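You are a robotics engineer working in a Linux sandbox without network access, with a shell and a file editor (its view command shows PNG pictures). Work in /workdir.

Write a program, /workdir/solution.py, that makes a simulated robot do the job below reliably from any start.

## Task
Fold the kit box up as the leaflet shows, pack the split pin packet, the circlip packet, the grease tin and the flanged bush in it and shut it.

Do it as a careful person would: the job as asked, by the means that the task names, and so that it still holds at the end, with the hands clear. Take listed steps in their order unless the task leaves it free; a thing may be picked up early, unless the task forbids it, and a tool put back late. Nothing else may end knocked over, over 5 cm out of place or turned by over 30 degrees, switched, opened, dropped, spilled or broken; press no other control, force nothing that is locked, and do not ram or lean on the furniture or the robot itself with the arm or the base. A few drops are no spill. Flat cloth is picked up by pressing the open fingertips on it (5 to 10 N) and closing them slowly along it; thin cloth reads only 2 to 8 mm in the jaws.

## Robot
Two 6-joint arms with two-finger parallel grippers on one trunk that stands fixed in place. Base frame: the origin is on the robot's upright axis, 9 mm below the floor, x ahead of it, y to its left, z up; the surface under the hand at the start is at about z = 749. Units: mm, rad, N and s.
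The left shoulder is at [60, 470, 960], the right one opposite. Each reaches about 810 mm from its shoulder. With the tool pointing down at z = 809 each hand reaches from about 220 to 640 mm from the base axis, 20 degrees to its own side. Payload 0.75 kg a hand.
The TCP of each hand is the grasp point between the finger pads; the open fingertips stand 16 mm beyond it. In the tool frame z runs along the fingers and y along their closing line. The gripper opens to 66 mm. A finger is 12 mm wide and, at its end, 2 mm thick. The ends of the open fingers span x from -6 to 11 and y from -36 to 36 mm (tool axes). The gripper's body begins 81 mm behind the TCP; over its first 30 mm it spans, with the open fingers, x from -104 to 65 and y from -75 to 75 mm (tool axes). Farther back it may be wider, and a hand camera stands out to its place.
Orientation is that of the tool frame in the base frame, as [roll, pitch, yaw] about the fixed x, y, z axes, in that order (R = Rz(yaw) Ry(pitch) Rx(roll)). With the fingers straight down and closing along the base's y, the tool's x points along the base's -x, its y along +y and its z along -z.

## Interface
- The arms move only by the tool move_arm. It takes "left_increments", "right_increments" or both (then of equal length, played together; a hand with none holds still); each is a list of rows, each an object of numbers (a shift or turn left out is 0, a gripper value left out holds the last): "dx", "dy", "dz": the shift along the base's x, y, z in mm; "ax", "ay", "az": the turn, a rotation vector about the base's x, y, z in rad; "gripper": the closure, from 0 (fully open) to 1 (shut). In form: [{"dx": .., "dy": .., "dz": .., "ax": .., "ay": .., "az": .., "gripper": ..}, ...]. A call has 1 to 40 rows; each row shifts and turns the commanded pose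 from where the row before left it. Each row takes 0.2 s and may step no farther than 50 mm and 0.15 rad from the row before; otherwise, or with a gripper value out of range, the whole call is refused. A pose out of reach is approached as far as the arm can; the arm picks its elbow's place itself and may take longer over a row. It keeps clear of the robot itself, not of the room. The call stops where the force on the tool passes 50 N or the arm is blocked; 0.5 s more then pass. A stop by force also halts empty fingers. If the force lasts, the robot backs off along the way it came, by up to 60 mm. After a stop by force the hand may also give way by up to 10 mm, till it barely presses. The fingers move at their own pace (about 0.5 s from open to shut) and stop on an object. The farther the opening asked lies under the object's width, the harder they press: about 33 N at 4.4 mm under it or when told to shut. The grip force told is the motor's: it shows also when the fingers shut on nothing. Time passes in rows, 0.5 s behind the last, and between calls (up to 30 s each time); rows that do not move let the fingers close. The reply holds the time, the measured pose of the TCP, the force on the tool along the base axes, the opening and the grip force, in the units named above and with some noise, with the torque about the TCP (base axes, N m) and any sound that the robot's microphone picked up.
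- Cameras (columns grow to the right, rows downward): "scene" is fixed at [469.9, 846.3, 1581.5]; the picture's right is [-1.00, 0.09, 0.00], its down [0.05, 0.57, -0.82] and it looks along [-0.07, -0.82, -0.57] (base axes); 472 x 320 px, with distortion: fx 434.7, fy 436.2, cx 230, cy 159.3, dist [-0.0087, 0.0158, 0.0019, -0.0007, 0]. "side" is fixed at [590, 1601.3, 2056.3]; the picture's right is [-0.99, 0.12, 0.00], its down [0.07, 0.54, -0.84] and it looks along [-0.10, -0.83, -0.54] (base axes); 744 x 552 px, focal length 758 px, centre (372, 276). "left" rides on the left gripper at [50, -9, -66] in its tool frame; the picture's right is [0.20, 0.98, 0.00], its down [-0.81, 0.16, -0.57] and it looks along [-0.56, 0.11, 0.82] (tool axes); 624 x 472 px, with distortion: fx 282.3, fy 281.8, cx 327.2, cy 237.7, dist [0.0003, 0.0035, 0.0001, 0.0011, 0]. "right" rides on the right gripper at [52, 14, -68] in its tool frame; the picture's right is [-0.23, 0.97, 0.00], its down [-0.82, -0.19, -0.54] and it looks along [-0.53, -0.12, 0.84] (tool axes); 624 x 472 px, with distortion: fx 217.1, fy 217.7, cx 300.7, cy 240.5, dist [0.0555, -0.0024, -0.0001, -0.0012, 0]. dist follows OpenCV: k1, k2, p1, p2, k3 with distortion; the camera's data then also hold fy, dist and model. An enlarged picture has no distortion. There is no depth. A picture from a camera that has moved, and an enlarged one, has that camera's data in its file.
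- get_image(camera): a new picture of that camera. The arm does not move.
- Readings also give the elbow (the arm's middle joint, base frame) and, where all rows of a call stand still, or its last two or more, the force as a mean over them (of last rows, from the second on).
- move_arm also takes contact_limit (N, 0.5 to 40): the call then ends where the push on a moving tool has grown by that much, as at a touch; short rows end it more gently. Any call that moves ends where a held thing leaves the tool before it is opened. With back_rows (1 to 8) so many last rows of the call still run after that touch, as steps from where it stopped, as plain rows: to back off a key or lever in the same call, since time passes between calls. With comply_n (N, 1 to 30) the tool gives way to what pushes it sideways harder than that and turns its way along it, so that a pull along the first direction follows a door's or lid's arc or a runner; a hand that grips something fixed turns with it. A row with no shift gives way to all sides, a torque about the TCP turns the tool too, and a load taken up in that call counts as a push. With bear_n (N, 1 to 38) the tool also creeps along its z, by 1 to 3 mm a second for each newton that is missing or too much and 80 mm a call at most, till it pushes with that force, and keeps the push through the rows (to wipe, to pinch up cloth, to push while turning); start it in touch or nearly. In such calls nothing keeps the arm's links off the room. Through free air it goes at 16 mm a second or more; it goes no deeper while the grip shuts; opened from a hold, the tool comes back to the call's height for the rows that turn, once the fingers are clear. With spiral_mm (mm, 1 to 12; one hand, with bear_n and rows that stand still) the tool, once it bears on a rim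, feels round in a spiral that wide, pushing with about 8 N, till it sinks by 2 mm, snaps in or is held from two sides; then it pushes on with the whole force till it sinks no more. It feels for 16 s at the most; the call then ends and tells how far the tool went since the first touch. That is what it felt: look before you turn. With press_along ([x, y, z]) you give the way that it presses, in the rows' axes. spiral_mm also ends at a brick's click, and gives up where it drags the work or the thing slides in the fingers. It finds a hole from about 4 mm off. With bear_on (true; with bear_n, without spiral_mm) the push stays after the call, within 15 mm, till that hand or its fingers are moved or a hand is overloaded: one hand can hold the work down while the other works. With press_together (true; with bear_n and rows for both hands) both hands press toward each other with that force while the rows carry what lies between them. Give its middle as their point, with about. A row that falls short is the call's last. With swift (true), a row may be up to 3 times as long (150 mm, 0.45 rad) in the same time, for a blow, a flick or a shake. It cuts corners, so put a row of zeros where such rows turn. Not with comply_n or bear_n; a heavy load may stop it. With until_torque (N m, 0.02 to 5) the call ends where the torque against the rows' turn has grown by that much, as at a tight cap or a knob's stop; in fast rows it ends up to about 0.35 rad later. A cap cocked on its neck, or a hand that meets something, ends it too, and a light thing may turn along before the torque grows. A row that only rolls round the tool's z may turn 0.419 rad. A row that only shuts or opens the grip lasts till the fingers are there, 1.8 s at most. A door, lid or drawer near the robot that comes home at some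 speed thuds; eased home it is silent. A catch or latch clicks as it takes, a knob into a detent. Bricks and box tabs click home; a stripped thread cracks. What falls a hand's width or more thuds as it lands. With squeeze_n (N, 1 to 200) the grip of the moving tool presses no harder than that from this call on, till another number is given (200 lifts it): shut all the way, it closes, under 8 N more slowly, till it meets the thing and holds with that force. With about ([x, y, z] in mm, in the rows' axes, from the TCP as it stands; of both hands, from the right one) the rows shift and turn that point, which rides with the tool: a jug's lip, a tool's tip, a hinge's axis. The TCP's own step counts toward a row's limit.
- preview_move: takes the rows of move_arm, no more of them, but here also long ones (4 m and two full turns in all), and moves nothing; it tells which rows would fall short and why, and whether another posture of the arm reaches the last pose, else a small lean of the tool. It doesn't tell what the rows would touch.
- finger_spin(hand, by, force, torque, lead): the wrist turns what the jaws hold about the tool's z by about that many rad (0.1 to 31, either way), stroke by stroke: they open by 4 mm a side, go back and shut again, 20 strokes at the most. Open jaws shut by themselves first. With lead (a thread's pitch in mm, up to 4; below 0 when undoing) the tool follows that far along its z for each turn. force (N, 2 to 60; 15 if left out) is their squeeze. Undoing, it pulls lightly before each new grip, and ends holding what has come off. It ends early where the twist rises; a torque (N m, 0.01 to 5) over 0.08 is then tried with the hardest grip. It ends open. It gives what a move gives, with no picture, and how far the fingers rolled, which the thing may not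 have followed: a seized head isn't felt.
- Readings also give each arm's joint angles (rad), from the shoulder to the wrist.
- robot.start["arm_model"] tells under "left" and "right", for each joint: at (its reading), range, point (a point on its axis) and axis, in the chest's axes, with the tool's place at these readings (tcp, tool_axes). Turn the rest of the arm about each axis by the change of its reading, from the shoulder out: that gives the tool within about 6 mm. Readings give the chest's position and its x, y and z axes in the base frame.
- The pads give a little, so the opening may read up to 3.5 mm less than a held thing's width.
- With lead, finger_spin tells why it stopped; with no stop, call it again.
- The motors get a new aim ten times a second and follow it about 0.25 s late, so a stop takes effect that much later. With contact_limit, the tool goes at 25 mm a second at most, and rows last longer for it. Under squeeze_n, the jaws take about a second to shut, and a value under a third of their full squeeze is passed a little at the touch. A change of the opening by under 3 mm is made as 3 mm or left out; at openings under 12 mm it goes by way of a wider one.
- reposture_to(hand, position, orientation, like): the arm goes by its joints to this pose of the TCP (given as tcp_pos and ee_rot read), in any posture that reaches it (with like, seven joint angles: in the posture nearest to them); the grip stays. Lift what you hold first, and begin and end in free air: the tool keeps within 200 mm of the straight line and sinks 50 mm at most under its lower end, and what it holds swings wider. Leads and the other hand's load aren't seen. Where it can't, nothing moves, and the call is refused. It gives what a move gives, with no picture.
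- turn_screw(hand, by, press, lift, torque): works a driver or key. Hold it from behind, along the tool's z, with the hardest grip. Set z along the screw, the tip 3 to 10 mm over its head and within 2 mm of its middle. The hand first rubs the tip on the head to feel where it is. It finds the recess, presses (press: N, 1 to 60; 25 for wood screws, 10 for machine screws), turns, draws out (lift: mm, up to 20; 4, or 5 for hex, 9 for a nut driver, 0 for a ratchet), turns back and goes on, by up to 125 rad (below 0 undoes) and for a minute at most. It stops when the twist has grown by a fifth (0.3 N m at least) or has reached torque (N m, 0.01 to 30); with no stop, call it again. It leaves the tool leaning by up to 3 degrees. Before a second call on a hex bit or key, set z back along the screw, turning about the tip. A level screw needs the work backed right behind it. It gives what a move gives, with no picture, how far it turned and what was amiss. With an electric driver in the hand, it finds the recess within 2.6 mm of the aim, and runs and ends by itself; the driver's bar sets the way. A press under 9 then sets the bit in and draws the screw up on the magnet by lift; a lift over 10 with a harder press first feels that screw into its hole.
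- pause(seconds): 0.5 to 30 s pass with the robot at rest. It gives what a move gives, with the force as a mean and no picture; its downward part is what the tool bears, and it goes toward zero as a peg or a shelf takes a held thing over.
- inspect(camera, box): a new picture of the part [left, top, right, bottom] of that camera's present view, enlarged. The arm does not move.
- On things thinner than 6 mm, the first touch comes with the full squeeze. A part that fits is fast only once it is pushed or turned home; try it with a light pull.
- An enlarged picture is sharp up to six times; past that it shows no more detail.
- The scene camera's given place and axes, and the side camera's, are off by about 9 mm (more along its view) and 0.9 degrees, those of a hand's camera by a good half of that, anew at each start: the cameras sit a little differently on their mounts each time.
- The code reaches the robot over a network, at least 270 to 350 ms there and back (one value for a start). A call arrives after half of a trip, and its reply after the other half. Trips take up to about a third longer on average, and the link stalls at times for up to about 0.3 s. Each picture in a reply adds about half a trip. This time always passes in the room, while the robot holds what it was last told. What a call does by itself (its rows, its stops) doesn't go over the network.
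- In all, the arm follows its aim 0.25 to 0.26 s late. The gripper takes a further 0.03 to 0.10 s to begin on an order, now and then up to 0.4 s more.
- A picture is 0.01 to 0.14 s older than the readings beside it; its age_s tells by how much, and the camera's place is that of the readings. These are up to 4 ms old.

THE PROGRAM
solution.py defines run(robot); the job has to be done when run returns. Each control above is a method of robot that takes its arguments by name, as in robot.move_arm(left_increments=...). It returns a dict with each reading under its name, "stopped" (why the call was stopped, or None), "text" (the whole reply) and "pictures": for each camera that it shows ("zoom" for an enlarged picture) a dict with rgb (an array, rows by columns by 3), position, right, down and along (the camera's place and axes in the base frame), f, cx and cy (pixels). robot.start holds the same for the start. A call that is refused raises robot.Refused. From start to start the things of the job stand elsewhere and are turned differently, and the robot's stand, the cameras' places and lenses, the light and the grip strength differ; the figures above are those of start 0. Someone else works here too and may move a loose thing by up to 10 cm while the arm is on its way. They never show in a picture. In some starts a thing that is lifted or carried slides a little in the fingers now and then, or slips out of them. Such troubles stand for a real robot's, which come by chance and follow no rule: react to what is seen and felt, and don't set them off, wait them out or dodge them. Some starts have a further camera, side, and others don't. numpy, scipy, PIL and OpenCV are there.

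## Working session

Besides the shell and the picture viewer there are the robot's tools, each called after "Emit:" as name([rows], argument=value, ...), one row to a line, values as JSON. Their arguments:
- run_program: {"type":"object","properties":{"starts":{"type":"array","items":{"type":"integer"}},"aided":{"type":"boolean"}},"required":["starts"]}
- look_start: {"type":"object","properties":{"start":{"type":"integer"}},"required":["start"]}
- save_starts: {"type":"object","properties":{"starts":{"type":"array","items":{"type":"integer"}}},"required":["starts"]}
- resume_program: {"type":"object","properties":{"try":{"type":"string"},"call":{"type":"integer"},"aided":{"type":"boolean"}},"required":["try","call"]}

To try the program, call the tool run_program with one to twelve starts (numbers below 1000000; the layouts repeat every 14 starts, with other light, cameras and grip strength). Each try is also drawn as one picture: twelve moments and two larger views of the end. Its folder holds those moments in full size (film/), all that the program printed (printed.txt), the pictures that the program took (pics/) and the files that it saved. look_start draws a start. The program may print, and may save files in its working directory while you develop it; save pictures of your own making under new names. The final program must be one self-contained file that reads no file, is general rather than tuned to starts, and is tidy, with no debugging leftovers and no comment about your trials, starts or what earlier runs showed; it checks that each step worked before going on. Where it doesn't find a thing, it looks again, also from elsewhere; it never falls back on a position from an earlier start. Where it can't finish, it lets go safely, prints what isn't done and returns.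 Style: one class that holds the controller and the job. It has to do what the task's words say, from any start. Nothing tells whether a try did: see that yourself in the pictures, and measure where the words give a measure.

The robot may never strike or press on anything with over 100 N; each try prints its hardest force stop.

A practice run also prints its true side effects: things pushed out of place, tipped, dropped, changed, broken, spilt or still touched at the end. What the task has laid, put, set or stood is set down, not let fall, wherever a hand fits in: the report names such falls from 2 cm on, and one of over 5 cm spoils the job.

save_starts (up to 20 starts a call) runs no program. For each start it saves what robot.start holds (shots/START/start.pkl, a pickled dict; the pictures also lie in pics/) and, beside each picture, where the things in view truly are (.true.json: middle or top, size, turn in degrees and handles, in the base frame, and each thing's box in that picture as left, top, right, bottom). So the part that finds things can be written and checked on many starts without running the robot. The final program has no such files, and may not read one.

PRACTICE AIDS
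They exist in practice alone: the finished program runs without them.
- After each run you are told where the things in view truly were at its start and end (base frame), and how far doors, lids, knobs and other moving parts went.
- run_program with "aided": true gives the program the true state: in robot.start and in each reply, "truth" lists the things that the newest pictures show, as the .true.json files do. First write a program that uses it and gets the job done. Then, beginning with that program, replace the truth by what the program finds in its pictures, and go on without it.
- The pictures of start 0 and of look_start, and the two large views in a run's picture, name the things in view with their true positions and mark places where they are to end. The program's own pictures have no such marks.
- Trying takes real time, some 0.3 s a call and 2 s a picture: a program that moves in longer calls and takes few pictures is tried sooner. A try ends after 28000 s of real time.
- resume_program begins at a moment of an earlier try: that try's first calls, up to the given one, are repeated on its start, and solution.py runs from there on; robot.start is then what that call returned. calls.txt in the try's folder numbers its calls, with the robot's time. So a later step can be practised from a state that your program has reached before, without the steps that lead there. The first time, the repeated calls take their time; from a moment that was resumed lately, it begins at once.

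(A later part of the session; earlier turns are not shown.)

```bash
cd /workdir; sed -n 1,470p dev/job.py
```

```text
from see import *

RIGHT, LEFT = 'right', 'left'
FRONT = ('front', 'top', 'inner')
NOTHING = np.zeros((0, 3))
HOOK = 44
LOCKED = {'front': 90, 'top': 86, 'inner': 94, ('side', 1): 89, ('side', -1): 89, ('front ear', 1): 90, ('front ear', -1): 90}
PINCHED = {'front': 90, 'top': 68, 'inner': 111, ('front ear', 1): 90, ('front ear', -1): 90}
SLOTS = (0, 32), (0, -23), (-54, 5), (54, 5)


def ray(angle):
    return np.array([np.cos(rad(angle)), 0, np.sin(rad(angle))])


def held(point, lean=0, flip=1, slant=0):
    """Fingertips at a point, closing along x, leaning toward x and slanting toward y (degrees)."""
    return pose(ry(rad(lean)) @ rx(rad(-slant)) @ np.c_[flip * EY, flip * EX, -EZ], point)


def raised(tip, height):
    return pose(place=(0, 0, height)) @ tip


def backed(tip, way):
    return tip @ pose(place=(0, 0, -way))


def ranked(*choices):
    """All combinations of the choices, each a dict of value and cost, the cheapest first."""
    return sorted(((sum(c[v] for c, v in zip(choices, values)), values) for values in itertools.product(*choices)),
                  key=lambda entry: entry[0])


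def costs(values, rate=0, best=0):
    return {value: rate * abs(value - best) if rate else 0 for value in values}


FLIPS = costs((1, -1))


class Job(See):
    things = np.zeros((0, 3))
    spare, attempt = 18, 0
    curl = 36, 2                                       # the angles at which the front wall's upper two creases rest

    def crease(self, name, along=0, fold=None):
        """A frame on a crease: x runs out over the flat panel, z stands on its parent's inner face."""
        parent, point, axis, _ = PANELS[name]
        out = np.cross(EZ, axis)
        return (self.box @ self.frames({**self.fold, **(fold or {})})[parent]
                @ pose(np.c_[out, -axis, EZ], np.r_[point, CARD / 2] + along * np.abs(axis)))

    def pointing(self, hand, place, lean, swivel, roll):
        """The tool's axes when it leans toward its own shoulder, or `swivel` degrees off that way."""
        bearing = np.arctan2(*(self.shoulder[hand] - place)[1::-1]) + rad(swivel)
        return rz(bearing) @ ry(rad(lean)) @ rz(rad(roll - swivel)) @ rx(np.pi)

    # ------------------------------------------------------------------ room

    def arm_cloud(self, hand, q=None, width=None):
        _, points, tool = self.chain(hand, (self.goal[hand] if q is None else q) + self.zero[hand])
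        finger = FINGER + (self.width[hand] if width is None else width) / 2 * EY
        return np.concatenate([put(tool, np.r_[SHELL, finger, finger * [1, -1, 1]]),
                               *(spot + BALL for spot in np.linspace(points[2], points[3], 8))])

    def card_cloud(self, without=(), fold=None):
        frames = self.frames({**self.fold, **(fold or {})})
        cloud = np.concatenate([
            put(frames[name], lattice([*zip(np.min(panel[3], 0), np.max(panel[3], 0)), (1.5, 1.5)], 12))
            for name, panel in PANELS.items() if name not in without])
        return put(self.box, cloud[cloud[:, 2] > 9])

    def room(self, hand, q, width, rigid, card):
        """What an arm's posture has to spare, in about mm, and what limits it."""
        rooms = dict(limits=60 * min(*(q - LOW), *(HIGH - q)) - 2, wrist=60 * (q[4] - .15))
        if min(rooms.values()) > -1:
            _, points, tool = self.chain(hand, q + self.zero[hand])
            finger = FINGER + width / 2 * EY
            shell = put(tool, np.concatenate([SHELL, finger, finger * [1, -1, 1]]))
            height = shell[:, 2] - self.box[2, 3]
            rooms.update(platform=np.maximum(shell[:, 0] - 185, shell[:, 2] - 845).min(),
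                         bench=min(2 * (height[:len(SHELL)].min() - 3), 10 * (height.min() + 4)))
        rooms = {name: min(value, 4 * value) for name, value in rooms.items()}
        for name, cloud, margin in (('thing', rigid, 8), ('card', card, -3)):
            if len(cloud) and min(rooms.values()) > -4:
                way = unit(points[3] - points[2])
                along = np.clip((cloud - points[2]) @ way, 0, FOREARM)
                gap = norm(cloud - points[2] - along[:, None] * way, axis=1).min() - 34
                local = (cloud - tool[:3, 3]) @ tool[:3, :3]
                local = local[(np.abs(local - (-19, 0, -105)) < (115, 105, 150)).all(1)]
                if len(local):
                    outside = np.maximum(BLOCKS[:, None, :, 0] - local, local - BLOCKS[:, None, :, 1])
                    local[:, 1] = np.abs(local[:, 1]) - width / 2
                    gap = min(gap, (norm(np.maximum(outside, 0), axis=2) + np.minimum(outside.max(2), 0)).min(),
                              (local @ FINGER_FACES[:, :3].T + FINGER_FACES[:, 3]).max(1).min())
                rooms[name] = gap - margin
        return min((value, name) for name, value in rooms.items())

    def mind_platform(self, folds):
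        """The card's points on its way through these folds, which must stay clear of the robot's platform."""
        sweep = np.concatenate([self.card_cloud(fold=fold) for fold in folds])
        gap = sweep[:, 0].min() - PLATFORM[:, 0].max() + 6
        if gap < -4:
            raise RuntimeError('the card would meet the platform')
        self.spare = min(self.spare, gap)
        return sweep

    def check_grip(self, hand, low, high):
        if not self.dry and not low < self.now[hand + '_gripper_width'] < high:
            raise RuntimeError(f'the {hand} hand has no hold')

    def postures(self, hand, tips, q=None):
        for tip in tips:
            q = self.joints_for(hand, tip, q)
            yield q

    def choose(self, hand, path, options, width=OPEN, rigid=None, card=(), need=-4):
        """The option whose path has the most room for its cost; `rigid` may hold a cloud for each of its poses."""
        rigid = self.arm_cloud(OTHER[hand]) if rigid is None else rigid
        clouds = [np.r_[self.things, cloud] for cloud in (rigid if isinstance(rigid, list) else [rigid])]
        if self.attempt:
            extras = np.random.default_rng(self.attempt).uniform(0, 2, len(options))
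            options = sorted(((cost + extra, option) for (cost, option), extra in zip(options, extras)), key=lambda entry: entry[0])
        best, found = -np.inf, None
        why = {}  # dev
        for cost, option in options:
            least = (18, '')
            if least[0] - cost <= best:
                break
            for q, cloud in zip(self.postures(hand, path(*option)), itertools.cycle(clouds)):
                least = min(least, self.room(hand, q, width, cloud, card))
                if least[0] <= max(best + cost, need):
                    why[least[1]] = why.get(least[1], 0) + 1  # dev
                    break
            else:
                best, found, note = least[0] - cost, option, least
        if found is None:
            self.note(why)
            raise RuntimeError(f'the {hand} hand has no room')
        self.note('choose', hand[0], found, note[1], round(note[0]))
        self.spare = min(self.spare, note[0])
        return found

    def reach(self, hand, tip, width, height=40):
        """Goes up, across and down to a fingertip pose, clear of everything."""
        rigid, card = np.r_[self.things, self.arm_cloud(OTHER[hand])], self.card_cloud()
        here, last = self.wanted(hand), self.joints_for(hand, tip, None)
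        best, tips, rigid = -np.inf, None, np.r_[rigid, card]
        for cost, (level, detour) in ranked(costs((70, 100, 140, 190, 250), .017), costs((0, .5, 1), 4)):
            if 12 - cost <= best:
                break
            level += self.box[2, 3]
            up, over = raised(here, max(level - here[2, 3], 0)), raised(tip, max(level - tip[2, 3], height))
            a, b = self.joints_for(hand, up, self.goal[hand]), self.joints_for(hand, over, last)
            shares = np.linspace(0, 1, 13)[:, None]
            across = a + shares * (b - a) + 4 * detour * shares * (1 - shares) * (self.rest[hand] - (a + b) / 2)
            least = min(12, *(self.room(hand, q, OPEN, rigid, ())[0] for q in across))
            if least > -5 and least - cost > best:
                best, tips = least - cost, [up] + [self.tip_at(hand, q) for q in across[1:]]
        if tips is None:
            raise RuntimeError(f'the {hand} hand has no free way')
        self.move(hand, *tips, speed=170, push=(0, 0, 0), width=(self.width[hand], width))
        self.move(hand, tip, speed=70)
        self.settle(hand)

    def away(self, hand):
        self.reach(hand, self.tip_at(hand, self.rest[hand]), self.width[hand], 0)

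    def lift(self, hand, height=60):
        self.move(hand, raised(self.wanted(hand), 4), speed=20, push=(0, 0, 0), free=False)
        self.move(hand, raised(self.wanted(hand), height))

    def swept(self, hand, tips, width):
        return np.concatenate([self.arm_cloud(hand, q, width) for q in self.postures(hand, tips)])

    def stand(self, hand, spots, width, rigid=None, card=None):
        """Where the fingertips can stand on the flat card; open, they stand level."""
        def path(spot, lean, swivel, roll):
            place = put(self.box, (*spot, CARD))
            axes = self.pointing(hand, place, lean, swivel, roll + swivel)
            tip = pose(axes, place + (5 * abs(axes[2, 0]) + 2 * abs(axes[2, 1])) * EZ)
            return [tip, raised(tip, 35), raised(tip, 70)]
        options = ranked(spots, costs((0, 15, 25, 35, 45, 55), .1), costs(range(-90, 91, 30), .02),
                         costs((0, 180) if width else (-135, -90, -45, 0, 45, 90, 135), .01))
        return path(*self.choose(hand, path, options, width, rigid, self.card_cloud() if card is None else card))[0]

    def press(self, hand, tip, width, force=14):
        self.reach(hand, raised(tip, 6), width)
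        self.move(hand, tip, speed=15, push=(0, 0, -force))
        self.ease(hand)

    def ease(self, hand, most=33):
        if not self.dry and self.now[hand + '_force'][2] > most + 2:
            self.move(hand, push=self.push[hand] * most / self.now[hand + '_force'][2])

    def shift(self, target):
        spots = {(x, y): norm((x, y - 40)) / 20 for x in (-40, 0, 40) for y in (0, 40, 95, 150)}
        tip = self.stand(RIGHT, spots, OPEN)
        end = target @ inv(self.box) @ tip
        self.press(RIGHT, tip, OPEN)
        way = unit(end[:3, 3] - tip[:3, 3])
        self.move(RIGHT, push=4 * way - 14 * EZ)
        self.move(RIGHT, end, speed=30)
        self.tell('dragged', RIGHT)
        self.move(RIGHT, pose(place=(self.tip(RIGHT) - end)[:3, 3] * [1, 1, 0]) @ end, speed=30, push=-14 * EZ)
        self.lift(RIGHT)
        self.look(place=target)

    # ------------------------------------------------------------------ flat panels

    def span(self, name, foot, lean, width, flip, along, slant):
        """One fingertip stands on a panel's parent; the other lies farther out, raised by the lean."""
        low = CARD / 2 + 5 * abs(np.sin(rad(slant))) * np.cos(rad(lean)) + 2 * np.sin(rad(max(lean, 0)))
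        return self.crease(name, along) @ held(np.array([foot, 0, low]) + width / 2 * ray(lean), -lean, flip, slant)

    def catch(self, name, length, foot, way):
        """Stands astride a flat panel and takes its edge off the bench; the inner finger has to bear on the card."""
        leans = ((-2.3, -1.7, -1.1), (-3, -2.2, -1.4), (-1.6, -1.2, -.8))[self.attempt % 3]
        downs = [self.span(name, foot, lean, length - foot, *way) for lean in leans]
        self.squeeze = 200
        self.reach(RIGHT, raised(downs[0], 5), OPEN)
        for down in downs:
            if self.pressing(RIGHT):
                self.move(RIGHT, raised(down, 6), speed=20, push=(0, 0, 0), free=False)
                self.move(RIGHT, width=OPEN, free=False)
            self.move(RIGHT, down, speed=10, push=-12 * EZ)
            self.tell('down', RIGHT)
            self.move(RIGHT, width=length - foot - 2)
            self.move(RIGHT, push=-24 * EZ)
            self.tell('caught', RIGHT)
            if self.dry or self.now['right_grasp_force'] > 1.5:
                break
        self.ease(RIGHT, 30)
        push, self.squeeze = 1.08 * self.push[RIGHT] - 4 * self.crease(name)[:3, 0], (11, 16, 14)[self.attempt % 3]
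        self.move(RIGHT, self.span(name, foot, 2, length - foot, *way), speed=4, push=push, width=length)
        self.tell('raised', RIGHT)
        return push

    def prise(self, name, length, alongs, top=36):
        """Raises a flat panel by its edge: one finger stands on its parent, the other draws the edge in."""
        foot = length - 58

        def path(*way):
            return [self.span(name, foot, lean, 58 + foot * lean / 90, *way) for lean in np.linspace(0, top, 6)]
        way = self.choose(RIGHT, path, ranked(FLIPS, alongs, costs(range(-20, 21, 10), .2)), card=self.card_cloud([name]))
        tips, push, raised_by = path(*way), self.catch(name, length, foot, way), 0
        for self.squeeze, part in ((self.squeeze, tips[1:3]), (8, tips[3:])):
            self.move(RIGHT, *part, speed=20, push=push, width=length)
            self.tell('prised', RIGHT)
            raised_by += 11.5 * (self.dry or self.now['right_grasp_force'] > 2.5)
        back = [self.span(name, foot, lean, OPEN - 2, *way) for lean in (*np.linspace(top, 20, 4), 0)]
        self.move(RIGHT, push=-8 * EZ)
        self.move(RIGHT, tips[-1], back[0], speed=7, width=(length - foot / 2, OPEN), push=-3 * EZ)
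        self.move(RIGHT, *back[1:-1], speed=30)
        self.move(RIGHT, raised(back[-2], 8), speed=20, push=(0, 0, 0))
        self.move(RIGHT, raised(back[-1], 50))
        self.look({name: raised_by})

    def bend(self, name, length, final, alongs, then=()):
        """Takes a half raised panel by its faces and turns it about its crease."""
        angle = self.fold[name]
        depth = min(17, length * np.sin(rad(angle)) - 3)

        def closing(now, flip, along, slant, lean):
            skew = rad(90 - now - lean)
            width = depth * np.tan(skew) + CARD / np.cos(skew)
            point = length * ray(now) - depth * ray(90 - lean) - (width / 2 - 1) * ray(-lean)
            return self.crease(name, along) @ held(point, lean, flip, slant), width

        def turning(fold, flip, along, slant):
            return self.crease(name, along, fold) @ held((length - depth) * ray(fold[name]), 90 - fold[name], flip, slant)

        def path(*way):
            folds = [{name: now} for now in np.linspace(90 - way[3], final, 7)] + list(then)
            return [closing(angle, *way)[0]] + [turning(fold, *way[:3]) for fold in folds]
        way = self.choose(RIGHT, path, ranked(FLIPS, alongs, costs(range(-30, 31, 10), .2), costs((10, 5, 0), .2, 10)), 20,
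                          card=self.card_cloud([key for key, panel in PANELS.items() if name in (key, panel[0])]))
        tips, widths = zip(*[closing(now, *way) for now in np.linspace(angle, 90 - way[3], 6)])
        self.squeeze = 30
        self.reach(RIGHT, tips[0], min(widths[0] + 20, OPEN))
        self.move(RIGHT, width=0, free=False)
        self.move(RIGHT, *tips[:2], speed=8, free=False)
        self.move(RIGHT, *tips[2:], speed=15, free=False)
        self.tell('pinched', RIGHT)
        self.check_grip(RIGHT, .9, 9)
        self.move(RIGHT, *path(*way)[2:8], speed=20, free=False)
        self.tell('bent', RIGHT)
        return way[:3], length - depth

    def let_back(self, name, way, radius, start, seconds):
        flip, along, slant = way
        self.wait(seconds)
        self.move(RIGHT, *[self.crease(name, along) @ held(radius * ray(now), 90 - now, flip, slant)
                           for now in np.linspace(start, 80, 5)[1:]], speed=25, free=False)
        self.move(RIGHT, width=30, free=False)
        self.move(RIGHT, backed(self.wanted(RIGHT), 45))
        self.look({name: 80})

    def fold_side(self, name):
        alongs = costs((-45, -20, 0, 20, 45), .05)
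        self.mind_platform([{name: 25}, {name: 138}])
        self.clear(LEFT)
        if self.fold[name] < 15:
            self.prise(name, 49.2, alongs)
        if self.fold[name] >= 15:
            self.let_back(name, *self.bend(name, 49.2, 138, alongs), 138, 8)

    # ------------------------------------------------------------------ one hand holds, one pushes

    def pressing(self, hand):
        return self.push[hand][2] < -5

    def clear(self, hand):
        if self.pressing(hand):
            self.lift(hand)
        if np.abs(self.goal[hand] - self.rest[hand]).max() > .05:
            self.away(hand)

    def pair(self, hand, path, options, width, rigid, card, partner):
        """A way for one hand, and what `partner` chooses for the other beside it."""
        spare, plans = self.spare, []
        while len(plans) < 6 and all(plan[0] < 8 for plan in plans):
            self.spare, way = 18, None
            try:
                way = self.choose(hand, path, options, width, rigid, card)
                other = partner([self.arm_cloud(hand, q, width) for q in self.postures(hand, path(*way))])
                plans.append((self.spare, way, other))
            except RuntimeError:
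                plans += [(-np.inf, None, None)] * (2 if way else 6)
            options = [option for option in options if option[1] != way]
        least, way, other = max(plans, key=lambda plan: plan[0])
        self.spare = min(spare, least)
        if way is None:
            raise RuntimeError('the hands have no room')
        return way, other

    def team_up(self, hand, path, options, width, spots, moving, folds, stance=0, later=NOTHING):
        """Chooses a way for one hand, and sets the other on the card where it is out of that way."""
        holder, card = OTHER[hand], self.card_cloud(moving)
        sweep = self.mind_platform(folds)
        if self.pressing(holder) and self.room(holder, self.goal[holder], stance, (), sweep)[0] > 0:
            with contextlib.suppress(RuntimeError):
                return self.choose(hand, path, options, width, None, card, 5)
        way, stand = self.pair(hand, path, options, width, later, card,
                               lambda clouds: self.stand(holder, spots, stance, np.concatenate(clouds), sweep))
        self.clear(hand)
        if self.pressing(holder):
            self.lift(holder)
        self.press(holder, stand, stance, 25 if stance else 14)
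        return way

    def fold_ear(self, name):
        side, start = ('side', name[1]), self.fold[name]
        folds = [{name: angle, side: np.interp(angle, (0, 90), (min(self.fold[side] + 6, 87), 84))}
                 for angle in np.linspace(start, 138, 9)]

        def path(flip, radius, slant):
            tips = [self.crease(name, 4 * name[1], fold) @ pose(ry(-rad(fold[name]))) for fold in folds]
            up = np.sign(tips[0][2, 1])
            grip = pose(rz(up * rad(slant)) @ np.c_[flip * up * EX, flip * EZ, -up * EY], radius * EX)
            tips = [tip @ grip for tip in tips]
            return [raised(tips[0], 50)] + tips + [raised(tips[5], 50)]
        corner = self.crease(name)[:3, 3]
        spots = {(x, y): max(0, 220 - norm(put(self.box, (x, y, 0)) - corner)) / 40
                 for x in (-80, -40, 0, 40, 80) for y in (-160, -100, -40, 30)}
        options = ranked(FLIPS, costs((40, 32), .3, 40), costs((0, 10, 20, 30), .12))
        tips = path(*self.team_up(RIGHT, path, options, 20, spots, [name, side], folds[::2]))[1:-1]
        self.squeeze = 30
        self.reach(RIGHT, tips[0], 40)
        self.move(RIGHT, width=0, free=False)
        self.check_grip(RIGHT, .9, 9)
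        self.move(RIGHT, *tips[1:], speed=35, free=False)
        self.tell('ear', RIGHT)
        self.wait(4)
        self.move(RIGHT, *tips[-2:4:-1], speed=35, free=False)
        self.move(RIGHT, width=30, free=False)
        self.move(RIGHT, raised(self.wanted(RIGHT), 50))
        self.look({name: 80})

    def start_front(self):
        """Creases the front wall's top first: the right hand prises the edge up, the left sweeps it over."""
        points = 49.2 * EX + [(95, 0, 50), (59, 0, 9), (40, 0, 7), (31, 0, 20), (22, 0, 33), 41 * ray(64), 42 * ray(74)]

        def sweep(along, lean, slant, twist):
            return [self.crease('front', along) @ pose(rz(rad(twist)), point) @ held(-15 * ray(-lean), lean, 1, slant) for point in points]

        def hold(*way):
            return [self.span('top', -6, lean, width, *way) for lean, width in ((0, 60), (10, 59.4), (19, 58.8), (21, OPEN), (36, OPEN))]

        def partner(clouds):
            options = ranked(costs((-85, -60), .05, -85), costs((30, 40, 45, 50, 55), .2, 40), costs(range(-40, 21, 10), .1),
                             costs(range(-45, 16, 15), .1))
            return self.choose(LEFT, sweep, options, 30, [np.concatenate(clouds[::2]), *[np.r_[clouds[2], clouds[4]]] * 2, *clouds[4:] * 4], card)
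        card = self.card_cloud(FRONT)
        self.mind_platform([{'top': 25, 'inner': 10}])
        options = ranked(FLIPS, costs((0, 25), .08, 25), costs(range(-10, 21, 10), .15))
        right, left = self.pair(RIGHT, hold, options, OPEN, NOTHING, card, partner)
        self.clear(RIGHT)
        if self.pressing(LEFT):
            self.lift(LEFT)
        self.reach(LEFT, sweep(*left)[0], 30, 0)
        push, self.squeeze = self.catch('top', 54.1, -6, right), 11
        self.move(RIGHT, *hold(*right)[1:3], speed=20, push=push, width=54)
        self.tell('prised', RIGHT)
        if not self.dry and self.now['right_grasp_force'] < 2.5 and self.fold['top'] + self.fold['inner'] < 10:
            raise RuntimeError('the edge did not come up')
        self.box = self.box @ pose(place=EY * (self.box[:3, 1] @ (self.tip(RIGHT) - self.wanted(RIGHT))[:3, 3]))
        tips = sweep(*left)
        self.move(LEFT, *tips[1:3], speed=40, free=False)
        self.tell('under', LEFT, RIGHT)
        self.move(RIGHT, push=push / 2)
        self.move(RIGHT, *hold(*right)[2:4], speed=7, width=(57, OPEN))
        self.move(RIGHT, hold(*right)[4], speed=30)
        self.move(RIGHT, push=-19 * EZ)
        self.ease(RIGHT, 28)
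        self.tell('leaned', LEFT, RIGHT)
        self.move(LEFT, *tips[3:], speed=20, push=[6 * self.crease('front')[:3, :3] @ ray(a) for a in (105, 120, 132, 142)])
        self.tell('top', LEFT, RIGHT)
        self.move(LEFT, *tips[-2:2:-1], raised(tips[1], 12), tips[0], speed=40, push=(0, 0, 0), free=False)
        self.move(RIGHT, push=-3 * EZ)
        self.move(RIGHT, hold(*right)[3], speed=30)
        self.lift(RIGHT)
        self.look({'top': 33, 'inner': 2})

    def push_front(self, stages, pushes, options, before=(), later=NOTHING):
        """The left hand's lower fingertip drives the front wall through some shapes; the right hand holds the floor."""
        radius = 12 if self.curl[1] < 40 else 3
        points = [49.2 * ray(a) + 7 * ray(b) + radius * ray(c) - 2.5 * ray(c + 90) for a, b, c in np.cumsum(stages, 1)]
        points = [points[0] + step for step in before] + points

        def path(along, first, more, slant, twist):
            leans = np.interp([point[0] for point in points], (points[-1][0], points[0][0]), (first + more, first))
            tips = [self.crease('front', along) @ pose(rz(rad(twist)), point) @ held(-OPEN / 2 * ray(-lean), lean, 1, slant)
                    for point, lean in zip(points, leans)]
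            return [raised(tips[0], 50), *tips]
        spots = {(x, y): abs(x + 20) / 40 + y / 5 for x in (-50, -20, 20, 50) for y in (10, 25, 40)}
        folds = [dict(zip(FRONT, stage)) for stage in stages[1::2]]
        tips = path(*self.team_up(LEFT, path, options, OPEN, spots, FRONT, folds, OPEN, [NOTHING] * len(points) + [later]))[1:]
        self.reach(LEFT, tips[0], OPEN)
        return tips, [force * self.crease('front')[:3, :3] @ ray(angle) for force, angle in pushes]

    def raise_front(self):
        front, top, inner = (self.fold[name] for name in FRONT)
        stages = [(front, top, inner), *((angle, top + 20, inner + 3) for angle in np.linspace(front + 6, 66, 5))]
        options = ranked(costs((-85, -60), .1, -85), costs(range(30, 56, 5), .2, 40), costs((0, 10, 20), .1),
                         costs(range(-30, 21, 10), .1), costs((0, -15, -30), .1))
        tips, pushes = self.push_front(stages, zip((0, 2, 4, 4, 4, 4), (135, 140, 155, 170, 185, 200)),
                                       [option for option in options if sum(option[1][1:3]) <= 60], [38 * ray(14)])
        self.move(LEFT, *tips[1:], speed=28, push=pushes)
        self.tell('front', LEFT, RIGHT)
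        self.move(LEFT, *tips[-2:2:-1], speed=40, push=(0, 0, 0), free=False)
        self.move(LEFT, backed(self.wanted(LEFT), 40))
        self.look({'front': 38, 'top': 36, 'inner': 2})

    def stand_front(self):
        """Lays the wall's top level on the ears, which draws the sides in, and then drives the wall up against the sides."""
        top, inner = self.curl
        stages = [(20, top, inner), (40, top, inner), (55, top + 10, inner + 2), (68, top / 2 + 39, inner + 3), (78, top / 4 + 58, inner + 4),
                  (81, 80, inner + 6), (82, 90, inner + 7), (94, 82, inner + 7)]
        options = ranked(costs((-85, -60), .1, -85), costs(range(30, 56, 5), .2, 35), costs((0, 10), .1),
                         costs(range(-20, 21, 10), .15), costs((0, -10, -20), .15))
        hook = self.hooking(self.swept(LEFT, [self.crease('front', -85) @ pose(rz(-.3)) @ held((-40, 0, 76), 50, 1, -10)], OPEN))
        tips, pushes = self.push_front(stages, zip((0, 2.5, 5.5, 10, 14, 17, 17), (170, 190, 220, 250, 262, 265, 252)),
                                       [option for option in options if sum(option[1][1:3]) <= 55], later=self.swept(RIGHT, hook[:5:2], HOOK))
        self.move(LEFT, *tips[1:5], speed=30, push=pushes[:4])
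        self.tell('front', LEFT, RIGHT)
        self.move(LEFT, *tips[5:7], speed=8, push=pushes[4:6])
        self.tell('front', LEFT, RIGHT)
        self.move(LEFT, tips[7], speed=10, push=pushes[6])
```

```bash
cd /workdir; sed -n 310,414p dev/core.py
```

```text
                print('  slip stop', slip[1])  # dev
                count = int(slip[1]) - (done + int(slip[1]) == length)
            done += count
        for hand in tracks:
            if hand + ' hand out of reach' in self.now['text']:
                print('  out of reach', hand)  # dev
                self.resume(hand, False)
                if norm((self.tip(hand) - self.tip_at(hand, tracks[hand][-1][0]))[:3, 3]) > 12:
                    raise RuntimeError(f'the {hand} hand fell short')
            elif free and norm(self.push[hand]) < .01:
                self.learn_lag(hand, np.abs(self.goal[hand] - before[hand]).max())

    def resume(self, hand, reset):
        """Takes the commanded pose up again after a stop: it was reset to the reading, or is reckoned from it."""
        q = self.goal[hand] = self.joints(hand)
        self.push[hand], self.aim[hand] = np.zeros(3), self.reading(hand)
        if not reset:
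            self.aim[hand] = self.chain(hand, q - self.lag_terms(hand, q, self.drift[hand]) @ self.lag[hand])[2]
            self.lag_spread[hand][:6, :6] += np.diag([6, 6, 6, 20, 20, 20]) ** 2

    def track(self, hand, tips, speed, push=None, width=None):
        """Rows through the fingertip poses, eased in and out; push and width change on the way."""
        rate, last = min(.55, speed / 60), self.wanted(hand)
        postures, places, times = [self.goal[hand]], [-1], [0]
        for index, tip in enumerate(tips):
            length, angle = norm(tip[:3, 3] - last[:3, 3]), norm(turn_of(tip[:3, :3] @ last[:3, :3].T))
            count = int(max(length / 8, angle / .03)) + 1
            for share in np.arange(1, count + 1) / count:
                q = self.joints_for(hand, blend(last, tip, share), postures[-1])
                times.append(times[-1] + max(length / count / speed, angle / count / rate,
                                             np.abs(q - postures[-1]).max() / rate / 1.2, 1e-3))
                postures.append(q)
                places.append(index - 1 + share)
            last = tip
        postures = np.array(postures)
        if (postures[1:] < LOW).any() or (postures[1:] > HIGH).any():
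            raise RuntimeError(f'the {hand} hand cannot reach')
        count = int(np.ceil(times[-1] / .2)) + 2
        pace = np.minimum(1, np.minimum(np.arange(1, count + 1) / 2, np.arange(count, 0, -1) / 3))
        pushes = np.vstack([self.push[hand], self.push[hand] if push is None else push])
        widths = np.atleast_1d(self.width[hand] if width is None else width)
        rows = []
        for share in np.cumsum(pace) / pace.sum():
            place = np.interp(share * times[-1], times, places)
            stage = share if len(pushes) == 2 else place + 1
            rows.append((np.array([np.interp(share * times[-1], times, column) for column in postures.T]),
                         np.array([np.interp(stage, np.arange(len(pushes)), column) for column in pushes.T]),
                         np.interp(place, np.arange(len(widths)), widths)))
        return rows

    def move(self, hand, *tips, speed=100, push=None, width=None, free=True):
        self.play({hand: self.track(hand, tips or [self.wanted(hand)], speed, push, width)}, free)

    def settle(self, hand, within=1.0):
        for _ in range(3):
            if norm(self.tip(hand)[:3, 3] - self.wanted(hand)[:3, 3]) < within:
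                break
            goal, self.goal[hand] = self.goal[hand], self.joints(hand)
            self.play({hand: [(goal, self.push[hand], self.width[hand])]})

    def wait(self, seconds):
        if not self.dry:
            self.now = self.robot.pause(seconds=seconds)

    def swing(self, hand, q, width=None):
        """Goes through free air by the joints."""
        start = self.goal[hand]
        tips = [self.tip_at(hand, start + share * (q - start)) for share in np.linspace(0, 1, 13)[1:]]
        self.move(hand, *tips, speed=170, width=width)

    # ------------------------------------------------------------------ cameras

    @staticmethod
    def lens_pose(shot):
        u, _, v = np.linalg.svd(np.c_[shot['right'], shot['down'], shot['along']])
        return pose(u @ v, shot['position'])

    @staticmethod
    def pixels(shot, points):
        """Projects points given in the camera's frame."""
        depth = np.maximum(points[..., 2], 1e-3)
        x, y = points[..., 0] / depth, points[..., 1] / depth
        k = shot.get('dist', np.zeros(5))
        r = np.minimum(x * x + y * y, 3.5)
        gain = 1 + r * (k[0] + r * (k[1] + r * k[4]))
        a, b = np.clip(x, -2, 2), np.clip(y, -2, 2)
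        u = x * gain + 2 * k[2] * a * b + k[3] * (r + 2 * a * a)
        v = y * gain + 2 * k[3] * a * b + k[2] * (r + 2 * b * b)
        return np.stack([shot['f'] * u + shot['cx'], shot.get('fy', shot['f']) * v + shot['cy']], -1)

    def hulls(self, hand, q, width):
        """The arm as convex lumps, each given by its corners."""
        _, points, tool = self.chain(hand, q + self.zero[hand])
        crank = points[1] + rz(q[0]) @ ry(q[1]) @ (UPPER_ARM * EZ)
        return ([put(tool, (FINGER + width / 2 * EY) * [1, s, 1]) for s in (1, -1)]
                + [put(tool, list(itertools.product(*block))) for block in BLOCKS]
                + [np.r_[points[2] + BALL, points[3] + BALL], np.r_[points[1] + 1.6 * BALL, points[2] + BALL, crank + BALL]])

    def shoot(self, camera, about=None, radius=200):
        """A picture with its true camera pose and a mask of what the arms leave in sight."""
        if about is None:
            shot = dict(self.robot.get_image(camera=camera)['pictures'][camera])
        else:
            lens = self.lens[camera]
            centre = put(inv(self.fixed[camera]), about)
```

```bash
cd /workdir; sed -n 470,880p dev/job.py
```

```text
        self.move(LEFT, tips[7], speed=10, push=pushes[6])
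        self.tell('front', LEFT, RIGHT)
        self.move(LEFT, self.tip(LEFT), speed=10, push=2 * self.box[:3, 1] - 15 * EZ)
        self.tell('front', LEFT, RIGHT)

    def lean_on(self, spots, overhang, skew, rigid=None, least=40):
        """The pose in which the back of the left hand's shut fingers lies on a wall's top edge."""
        def path(spot, lean, swivel, roll):
            place = put(self.box, spot)
            axes = self.pointing(LEFT, place, lean, swivel, roll + swivel)
            ahead = unit(axes[:, 2] * [1, 1, 0])
            tip = pose(axes, place + overhang * ahead + (2 - overhang * np.tan(rad(67.4 - lean))) * EZ)
            return [tip, raised(tip, 40)]
        options = []
        for cost, option in ranked(spots, costs(range(least, 66, 5), .2, 43), costs(range(-60, 61, 10), .05), costs((90, -90))):
            inward = -np.sign(option[0][0]) * EX if abs(option[0][0]) > 95 else EY
            square = unit(path(*option)[0][:2, 2]) @ (self.box[:3, :3] @ inward)[:2]
            if square > np.cos(rad(skew)):
                options.append((cost + 5 * (1 - square), option))
        return path(*self.choose(LEFT, path, sorted(options), 0, rigid))[0]

    def hooking(self, rigid=None):
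        """The right hand's way over the front wall: the inner finger rolls it over, the outer one keeps it upright."""
        stages = ((-37, 72, 8, 56), (-39, 49, 8, 56), (-41, 45, 6, 40), (-36, 28, -4, 38), (-33, 9.5, -11, 36),
                  (-5, 13, -11, 0), (-7, 12, -1, 0), (-8, 15, 8, 0))

        def path(flip, along, slant, twist):
            return [self.crease('front', along) @ pose(rz(rad(twist))) @ held((x, 0, z) + width / 2 * ray(-lean), lean, flip, slant)
                    for x, z, lean, width in stages]
        options = ranked(FLIPS, costs((40, 55, 70), .1, 55), costs((-10, 0, 10, 20), .2), costs((0, 8, -8), .4))
        options = [option for option in options if option[1][1] + option[1][2] <= 80]
        return path(*self.choose(RIGHT, path, options, HOOK, rigid))

    def hook(self):
        """The right hand rolls the inner wall down and pinches it against the front wall."""
        self.lift(RIGHT)
        self.look({'front': 90, 'top': 85, 'inner': self.curl[1] + 7, ('side', 1): 89, ('side', -1): 89})
        self.tell('front', LEFT)
        self.curl = 52, max(self.curl[1], 8)
        if self.fold['front'] < 68:
            raise RuntimeError('the front wall is not up')
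        tips = inv(self.box) @ self.hooking()
        self.squeeze, self.clicked = 200, False
        self.reach(RIGHT, self.box @ tips[0], 56, 30)
        self.move(RIGHT, self.box @ tips[1], speed=20, push=-6 * EZ)
        self.tell('hook', RIGHT, LEFT)
        for force in (2, 4, 6):
            self.move(RIGHT, self.wanted(RIGHT), self.box @ tips[2], speed=10, push=force * self.box[:3, 1] - 8 * EZ, width=(self.width[RIGHT], 40))
            self.tell('hook', RIGHT)
            self.look({'front': 89, 'top': 75, 'inner': 28, ('front ear', 1): 90, ('front ear', -1): 90})
            if (tips[2] - inv(self.box) @ self.tip(RIGHT))[1, 3] < 8:
                break
        else:
            raise RuntimeError('the front wall does not come upright')
        self.move(RIGHT, self.wanted(RIGHT), *self.box @ tips[3:5], speed=15, push=np.outer((8, 8, 3), -EZ) + self.box[:3, 1], width=(40, 36, 36))
        self.tell('hook', RIGHT)
        self.move(LEFT, raised(self.tip(LEFT), 8), speed=8, push=(0, 0, 0), free=False)
        self.move(LEFT, backed(raised(self.wanted(LEFT), 10), 50))
        tips, self.curl = self.box @ tips, (47, 60)
        self.move(RIGHT, tips[5], speed=20, width=0, push=-EZ)
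        self.tell('hook', RIGHT)
        self.move(RIGHT, tips[6], speed=20)
        for _ in range(3):
            self.tell('hook', RIGHT)
            if self.dry or self.now['right_gripper_width'] < 14:
                break
            self.move(RIGHT, tips[7], tips[6], speed=20)
        self.check_grip(RIGHT, 7, 24)
        across = inv(self.box) @ tips[6]
        twist = pose(place=across[:3, 3]) @ pose(rz(-np.arctan(across[0, 1] / across[1, 1]))) @ pose(place=-across[:3, 3])
        self.look(PINCHED, self.box @ twist)

    def press_ridge(self, planned):
        """The left hand presses the pinched wall's tabs home; for want of room the right draws the box back first."""
        for share in (.5, 1, None):
            try:
                tip = self.lean_on({(x, -63.5, 54): abs(x + 55) / 10 for x in (-70, -55)}, 15, 50)
                break
            except RuntimeError:
                if share is None:
                    raise
                target = blend(self.box, planned, share)
                self.move(RIGHT, target @ inv(self.box) @ self.wanted(RIGHT), speed=30)
                self.look(PINCHED, target)
        self.squeeze = 6
        self.move(RIGHT)
        self.press(LEFT, tip, 0, 12)
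        for squeeze in (None, 9, 6):
            if squeeze:
                self.move(LEFT, raised(tip, 4), push=(0, 0, 0), free=False)
                for self.squeeze, width in ((200, 15), (200, 0), (200, 12.5), (squeeze, 0)):
                    self.move(RIGHT, width=width, push=(0, 0, 0), free=False)
            for force in (20, 26, 32):
                self.tell('ridge', LEFT, RIGHT)
                if not self.clicked:
                    self.move(RIGHT, push=(14 - force) * EZ)
                    self.move(LEFT, tip, push=-force * EZ)
            if self.clicked or self.dry:
                break
        self.move(RIGHT, width=14, push=(0, 0, 0), free=False)
        self.move(LEFT, push=-22 * EZ)
        self.tell('ridge', LEFT, RIGHT)
        if not (self.clicked or self.dry):
            raise RuntimeError('the tabs did not click')
        self.move(RIGHT, width=30, free=False)
        self.move(RIGHT, backed(self.wanted(RIGHT), 60))
        self.lift(LEFT)
        self.look(LOCKED)
        if self.fold['front'] > 78:
            self.fold.update(LOCKED)
            self.fast = set(LOCKED)

    def carry(self, target):
        """Slides the box to a new place by one of its walls."""
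        def path(name, along, flip, slant):
            angle = self.fold[name]
            grip = inv(self.box) @ self.crease(name, along) @ held(28 * ray(angle) - 3.5 * (name == 'front') * EX, 90 - angle, flip, slant)
            tips = [blend(self.box, target, share) @ grip for share in np.linspace(0, 1, 5)]
            return [raised(tips[0], 50), *tips, raised(tips[-1], 50)]
        walls = {name: 0 for name in (('side', 1), ('side', -1), 'front') if self.fold[name] > 60} or {('wing', 1): 0}
        options = ranked(walls, costs((0, 30) if ('wing', 1) in walls else (-40, 0, 40), .02), FLIPS, costs(range(-30, 31, 15), .1))
        tips = path(*self.choose(RIGHT, path, options, 30, card=self.card_cloud([*walls, *FRONT, ('front ear', 1), ('front ear', -1)])))
        self.squeeze = 20
        self.reach(RIGHT, tips[1], 36)
        self.move(RIGHT, width=0, free=False)
        self.check_grip(RIGHT, .9, 16)
        self.move(RIGHT, *tips[2:-1], speed=50, free=False)
        self.tell('carried', RIGHT)
        self.move(RIGHT, width=36, free=False)
        self.move(RIGHT, tips[-1])
        self.look(place=target)

    def hold_wall(self):
        if not self.pressing(LEFT):
            self.clear(RIGHT)
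            self.press(LEFT, self.lean_on({(-100, y, 50.7): abs(y - 20) / 8 for y in (-20, 0, 20)}, 15, 68), 0, 20)

    def fold_wing(self, name):
        alongs = costs((0, 14, 28), .1, 14)
        self.mind_platform([{name: 25}])
        self.clear(LEFT)
        if self.fold[name] < 17:
            self.prise(name, 40.8, alongs)
        if 17 <= self.fold[name] < 65:
            self.let_back(name, *self.bend(name, 40.8, 138, alongs), 138, 4)
        if self.fold[name] >= 65:
            self.flatten(name, alongs)

    def flatten(self, name, alongs):
        """With one finger standing on the lid, the other presses a wing flat so that it will stand square."""
        leans, widths = (20, 29, 33, 32, 22, 5), (OPEN, 54, 41, 31, 23, 20)

        def path(*way):
            return [self.span(name, -46, lean, width, *way) for lean, width in zip(leans, widths)]
        tips = path(*self.choose(RIGHT, path, ranked(FLIPS, alongs, costs(range(-20, 21, 10), .2)), 20, card=self.card_cloud([name])))
        self.squeeze = 200
        self.press(RIGHT, tips[0], OPEN, 16)
        self.tell('stood', RIGHT)
        self.move(RIGHT, *tips, speed=10, width=widths)
        self.tell('flat', RIGHT)
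        self.move(RIGHT, *tips[::-1], speed=20, width=widths[::-1], push=-8 * EZ)
        self.lift(RIGHT, 70)
        self.look({name: 99})

    def raise_back(self):
        alongs = costs((-50, -25, 0, 25, 50), .03)
        self.hold_wall()
        if self.fold['flap'] < 17:
            self.prise('flap', 40.1, alongs)
        if self.fold['flap'] < 17:
            return
        stages = ((0, 0, 60), (12, 8, 48), (30, 12, 44), (50, 12, 42), (68, 12, 42), (85, 14, 42))
        (flip, along, slant), radius = self.bend('flap', 40.1, 98, alongs, [dict(zip(('back', 'lid', 'flap'), stage)) for stage in stages])
        tips = [self.crease('flap', along, {'back': back, 'lid': lid}) @ held(radius * ray(flap) + 3 * EX, 90 - flap, flip, slant)
                for back, lid, flap in stages]
        pulls = [force * self.crease('back')[:3, :3] @ ray(stage[0] + 30) for force, stage in zip((3, 4, 3, 1, 0, 0), stages)]
        for tip, pull in zip(tips, pulls):
            self.move(RIGHT, tip, speed=45, push=pull, free=False)
            self.snap('b', at=(0, 120, 60), r=200)
            self.tell('back', RIGHT)
        self.wait(3)
        self.move(RIGHT, *tips[-2:2:-1], speed=50, free=False)
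        self.move(RIGHT, width=30, free=False)
        self.move(RIGHT, backed(self.wanted(RIGHT), 45))
        self.lift(LEFT)
        self.fast = {*self.fast, ('wing', 1), ('wing', -1)}
        self.look({'back': 38, 'lid': 6, 'flap': 45})

    def lower_lid(self):
        """The right hand brings the lid forward by its top, or from its hinge up if it is creased already."""
        start = np.array([self.fold['back'], self.fold['lid']])
        creased = start[1] > 28
        stages = [*np.linspace(start, (90, 54), 5), (89, 54)] if creased else [*np.linspace(start, (82, 18), 5), (89, 27), (89, 40), (89, 54)]
        sweep = [self.card_cloud(fold={'back': back, 'lid': lid}) for back, lid in stages]
        sweep = [cloud[cloud[:, 2] > self.box[2, 3] + 75] for cloud in sweep]

        def by_top(along, rake, lean, roll):
            tips, hinge = [], self.crease('back', along)
            for back, total in np.cumsum(stages, 1):
                tilt, normal = np.interp(total, (45, 100), (rake, 0)), ray(total - 90)
                point = 133.5 * ray(total) + 15 * ray(-tilt) - 25 * ray(90 - tilt)
                point += max(1.5 + 5 * normal[0] - point @ normal, 0) * normal
                tips.append(pose(turn(rad(tilt) * hinge[:3, 1]) @ self.pointing(RIGHT, hinge[:3, 3], lean, 0, roll),
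                                 put(hinge, 49.2 * ray(back) + point)))
            return [pose(place=25 * hinge[:3, 0]) @ tips[0], *tips]

        def by_wall(lean, swivel, roll):
            hinge = self.crease('back', 70)
            axes = self.pointing(RIGHT, hinge[:3, 3], lean, swivel, roll + swivel)
            tips = [pose(axes, put(hinge, 49.2 * ray(back) + radius * ray(total) + 4 * ray(total - 90)))
                    for (back, total), radius in zip(np.cumsum(stages, 1), [20] * 5 + [100])]
            return [pose(place=25 * hinge[:3, 0]) @ tips[0], *tips]
        guide = self.lean_on({(x, -63, 53): abs(x + 55) / 10 for x in (-65, -55)}, 10, 35, [np.concatenate(sweep[-4:]), NOTHING], 50)
        rigid = self.swept(LEFT, [guide], 0)
        if creased:
            options = ranked(costs((30, 40, 50), .1), costs(range(0, 121, 15)), costs(range(-180, 180, 45), .01))
            tips = by_wall(*self.choose(RIGHT, by_wall, options, 0, [np.r_[rigid, cloud] for cloud in (sweep[0], *sweep[:-1], NOTHING)]))
        else:
            options = ranked(costs((60, 75), .1, 75), costs((30, 20), .4, 30), costs((0, 10, 20), .2, 10), costs(range(-135, 136, 45), .01))
            tips = by_top(*self.choose(RIGHT, by_top, options, 0, rigid))
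        self.reach(RIGHT, tips[0], 0)
        self.press(LEFT, guide, 0, 20 if creased else 14)
        self.move(RIGHT, *tips[1:], speed=40, push=np.outer([3] * 5 + [1] if creased else 1, -self.box[:3, 1]))
        self.tell('lid', RIGHT, LEFT)
        self.move(LEFT, push=(0, 0, 0), free=False)
        self.move(LEFT, raised(self.wanted(LEFT), 10), backed(raised(self.wanted(LEFT), 10), 60), speed=40)
        self.look({'back': 89, 'lid': min(stages[-1][1], 51), 'flap': self.fold['flap'], ('back ear', 1): 90, ('back ear', -1): 90})
        if self.fold['back'] + self.fold['lid'] < 118:
            raise RuntimeError('the lid did not come along')

    def back_up(self, along):
        """Stands the right hand's fingers on the bench, close behind the back wall."""
        def path(flip):
            tip = self.crease('back', along) @ pose(rz(np.pi / 2), (9.5, 0, -1)) @ held((0, 0, 0), 0, flip, -8)
            return [tip, raised(tip, 6), pose(place=16 * self.box[:3, 1] + 6 * EZ) @ tip]
        tips = path(*self.choose(RIGHT, path, ranked(FLIPS)))
        self.reach(RIGHT, tips[2], OPEN)
        self.move(RIGHT, tips[1], speed=20, free=False)
        self.move(RIGHT, tips[0], speed=15, push=-20 * EZ)
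        self.tell('stop', RIGHT, LEFT)
        self.box = self.box @ pose(place=EY * (self.box[:3, 1] @ (self.tip(RIGHT) - tips[0])[:3, 3]))
        return tips[2]

    def tuck(self, most=102):
        """The left hand straddles the lid's front crease: one finger bends the flap in, the other bears the lid down."""
        lid, flap = self.fold['back'] + self.fold['lid'] - 90, self.fold['flap']
        stages = (lid, flap - 25, 22), (max(lid + 2, 53), flap + 10, 22), (59, 80, 16), (63, 94, 7), (68, most, 3), (78, most - 2, 2)

        def widths(lean):
            return [min(24 * np.sin(rad(max(flap, 80))) / np.cos(rad(lid - lean)) + slack, 50) for lid, flap, slack in stages]

        def path(along, lean, slant):
            points = [49.2 * EZ + 133.5 * ray(90 + lid) + 22 * ray(90 + lid + flap) for lid, flap, _ in stages]
            return [self.crease('back', along) @ held(point + width / 2 * ray(lean) + 5 * abs(np.sin(rad(slant))) * ray(90 + lean), -lean, -1, slant)
                    for point, width in zip(points, widths(lean))]

        def go(stage, inward, down):
            self.move(LEFT, self.wanted(LEFT), path(*way)[stage], speed=20, width=(self.width[LEFT], widths(way[1])[stage]),
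                      push=inward * self.box[:3, 1] - down * EZ)
            self.tell('tuck', LEFT)
            return (self.tip(LEFT) - self.wanted(LEFT))[2, 3]
        way = self.choose(LEFT, path, ranked(costs((-60, -40), .05), costs(range(30, 56, 5), .2, 35), costs(range(-30, 31, 10), .15)), 40)
        self.squeeze = 200
        self.reach(LEFT, path(*way)[0], widths(way[1])[0], 15)
        go(1, 0, 1.5)
        self.move(RIGHT, pose(place=15 * self.box[:3, 1] + 25 * EZ) @ self.wanted(RIGHT), speed=30, push=(0, 0, 0), free=False)
        behind = self.back_up(way[0])
        for stage, inward, down in ((2, 3, 3), (3, 7, 3.5), (4, 8, 4)):
            go(stage, inward, down)
        for _ in range(4):
            if go(5, 6, 4) < 7:
                break
            go(4, 8, 4)
            self.box = self.box @ pose(place=1.5 * EY)
            go(4, 8, 4)
        else:
            raise RuntimeError('the flap does not go in')
        self.move(LEFT, pose(place=-2 * self.box[:3, 1]) @ self.wanted(LEFT), speed=10, push=-3 * EZ)
        self.tell('eased', LEFT)
        self.move(RIGHT, behind, speed=20, push=(0, 0, 0), free=False)
        self.tell('left', LEFT)
        self.fold.update(back=88, lid=79, flap=95)

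    def press_lid(self):
        """The right hand takes the lid over from the left and presses it level."""
        def path(spot, lean, roll):
            places = [put(self.box, (spot, -35, z)) for z in (85, 75, 53.5)]
            return [pose(self.pointing(RIGHT, place, lean, 0, roll), place) for place in places]
        options = ranked(costs((40, 70), .03), costs((0, 10, 20, 30), .2), costs(range(-135, 136, 45), .01))
        tips = path(*self.choose(RIGHT, path, options, 0))
        self.reach(RIGHT, tips[0], 0)
        self.move(RIGHT, tips[1], speed=15, push=-2 * EZ)
        self.tell('over', RIGHT, LEFT)
        self.move(LEFT, raised(self.wanted(LEFT), 3), speed=10, width=self.width[LEFT] + 10, push=(0, 0, 0), free=False)
        self.move(LEFT, backed(self.wanted(LEFT), 70), speed=40)
        self.tell('gone', RIGHT)
        self.move(RIGHT, tips[2], speed=20, push=-3 * EZ)
        self.tell('shut', RIGHT)
        self.move(RIGHT, push=-np.clip(3 + 2 * (self.tip(RIGHT) - tips[2])[2, 3], 3, 12) * EZ)
        self.wait(8)
        self.tell('shut', RIGHT)
        self.lift(RIGHT, 120)
        self.fold.update(back=89, lid=91, flap=86)

    def fold_front(self):
        planned = self.box
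        self.stand_front()
        self.hook()
        self.press_ridge(planned)

    def shut(self):
        self.clear(LEFT)
        self.lower_lid()
        self.tuck()
        self.press_lid()
        if not self.dry:
            self.review()

    # ------------------------------------------------------------------ where the box is to lie

    def rehearse(self, action, box):
        """The least room that the hands would have in an action with the box at this place."""
        double = copy.copy(self)
        double.dry, double.spare, double.box, double.fold = True, 18, box, dict(self.fold)
        double.goal, double.width = {hand: self.rest[hand] for hand in HANDS}, dict(self.width)
        double.push = dict.fromkeys(HANDS, np.zeros(3))
        try:
            action(double)
        except RuntimeError:
            return -np.inf
        return double.spare

    def margins(self, boxes, points):
        """For points of the box at several places: their distances from all that bounds the work."""
        spots = np.einsum('nij,kj->nki', boxes[:, :3, :3], points) + boxes[:, None, :3, 3]
        margins = {hand: -norm((spots - self.shoulder[hand])[..., :2], axis=2) for hand in HANDS}
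        for name, frame, half in (('tray', self.tray, TRAY[:2] + 4), ('leaflet', self.leaflet @ pose(place=150 * EY), (210, 150))):
            outside = np.abs(put(inv(frame), spots)[..., :2]) - half
            margins[name] = norm(np.maximum(outside, 0), axis=2) + np.minimum(outside.max(2), 0)
        return dict(margins, platform=spots[..., 0], edge=put(inv(self.edge), spots)[..., 1])

    def shortfall(self, boxes, wishes):
        return norm([np.zeros(len(boxes))] + [np.maximum(limit - self.margins(boxes, np.array([(x, y, 0)]))[kind][:, 0], 0)
                                              for kind, x, y, limit in wishes], axis=0)

    def crowding(self, boxes, gap):
        frames = self.frames(self.fold)
        points = np.concatenate([put(frames[name], np.linspace((*a, 0), (*b, 0), int(norm(np.subtract(a, b)) / 23) + 1, False))
                                 for name, (*_, ring) in PANELS.items() for a, b in zip(ring, ring[1:] + ring[:1])])
        margins = self.margins(boxes, points)
        worst = np.max([(gap - margins['tray']) * (points[:, 2] < 22), gap - margins['leaflet'], -40 - margins['edge'],
                        (170 - margins['platform']) * (points[:, 2] > 15)], axis=(0, 2))
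        return np.maximum(worst, 0)

    def best_place(self, steps):
        """Where the box should lie for the first of these steps, and if it can be, for the next ones too."""
        action, wishes = steps[0][1:3]
        stuck = self.attempt in (2, 4) and not (self.parts or self.packed)
        best = self.rehearse(action, self.box) + 2 - 20 * stuck - self.shortfall(self.box[None], wishes)[0] / 8, self.box
        self.tried = [round(max(best[0], -99))]  # dev
        if best[0] > 6:
            return self.box
        boxes = np.array([pose(rz(rad(yaw)), (x, y, self.box[2, 3])) for x in range(230, 460, 12)
                          for y in range(-380, 0, 12) for yaw in range(-170, -84, 5)])
        cost = self.shortfall(boxes, wishes) + self.apart(boxes, self.box) / 25 + 60 * stuck * (self.apart(boxes, self.box) < 50)
        cost += sum(.25 * .75 ** k * np.minimum(self.shortfall(boxes, step[2]), 40) for k, step in enumerate(steps[1:5]))
        boxes, cost = boxes[cost < cost.min() + 110], cost[cost < cost.min() + 110]
        cost += self.crowding(boxes, 18) ** 2 / 8
        boxes, cost = boxes[cost.argsort()[:400]], np.sort(cost)[:400]
        cost += 3 * np.max([self.crowding(np.array([blend(self.box, box, share) for box in boxes]), 0) for share in (.3, .6)], 0)
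        cost += np.random.default_rng(0).uniform(0, 4 * self.attempt, len(cost))
        least = cost.min()
        for count in range(20):
            box, loss = boxes[cost.argmin()], (cost.min() - least) / 8
            if best[0] > 6 - loss - count / 2 or np.isinf(loss):
                break
            room = self.rehearse(action, box)
            self.tried.append((round(cost.min()), round(max(room, -99))))  # dev
            best = max(best, (min(room, 8) - loss, box), key=lambda entry: entry[0])
            cost[self.apart(boxes, box) < 20] = np.inf
        return best[1]

    @staticmethod
    def apart(boxes, box):
        return norm((boxes - box)[..., :2, 3], axis=-1) + 150 * norm((boxes - box)[..., :2, 0], axis=-1)

    def relocate(self, target):
        for _ in range(4):
            gap = self.apart(self.box, target)
            if gap < 12:
                return
            self.note('move to', target[:2, 3], round(deg(heading(target))), self.tried)
            self.clear(LEFT)
            if max(self.fold['side', 1], self.fold['side', -1], self.fold['wing', 1]) > 60:
                self.carry(target)
            else:
                self.shift(target)
                if self.apart(self.box, target) > max(.6 * gap, 25):
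                    self.fold_wing(('wing', 1))

    def map_things(self, tray=True):
        """The points that the hands keep clear of."""
        self.things = put(self.leaflet, [LEAFLET * [x, up, up] for x in np.linspace(-1, 1, 19) for up in np.linspace(0, 1, 14)])
        if tray:
            filled = np.r_[border(TRAY, 10)[0] + 9 * EZ, lattice([(-84, 84), (-102, 102), (18, 18)], 21)]
            self.things = np.r_[self.things, put(self.tray, filled)]

    def survey(self):
        """Calibrates the arms and the cameras on the flat blank, and finds the tray and the leaflet."""
        shots, zero, mount = [self.shoot(hand) for hand in HANDS], dict(self.zero), dict(self.mount)
        self.swing(LEFT, self.rest[LEFT])
```

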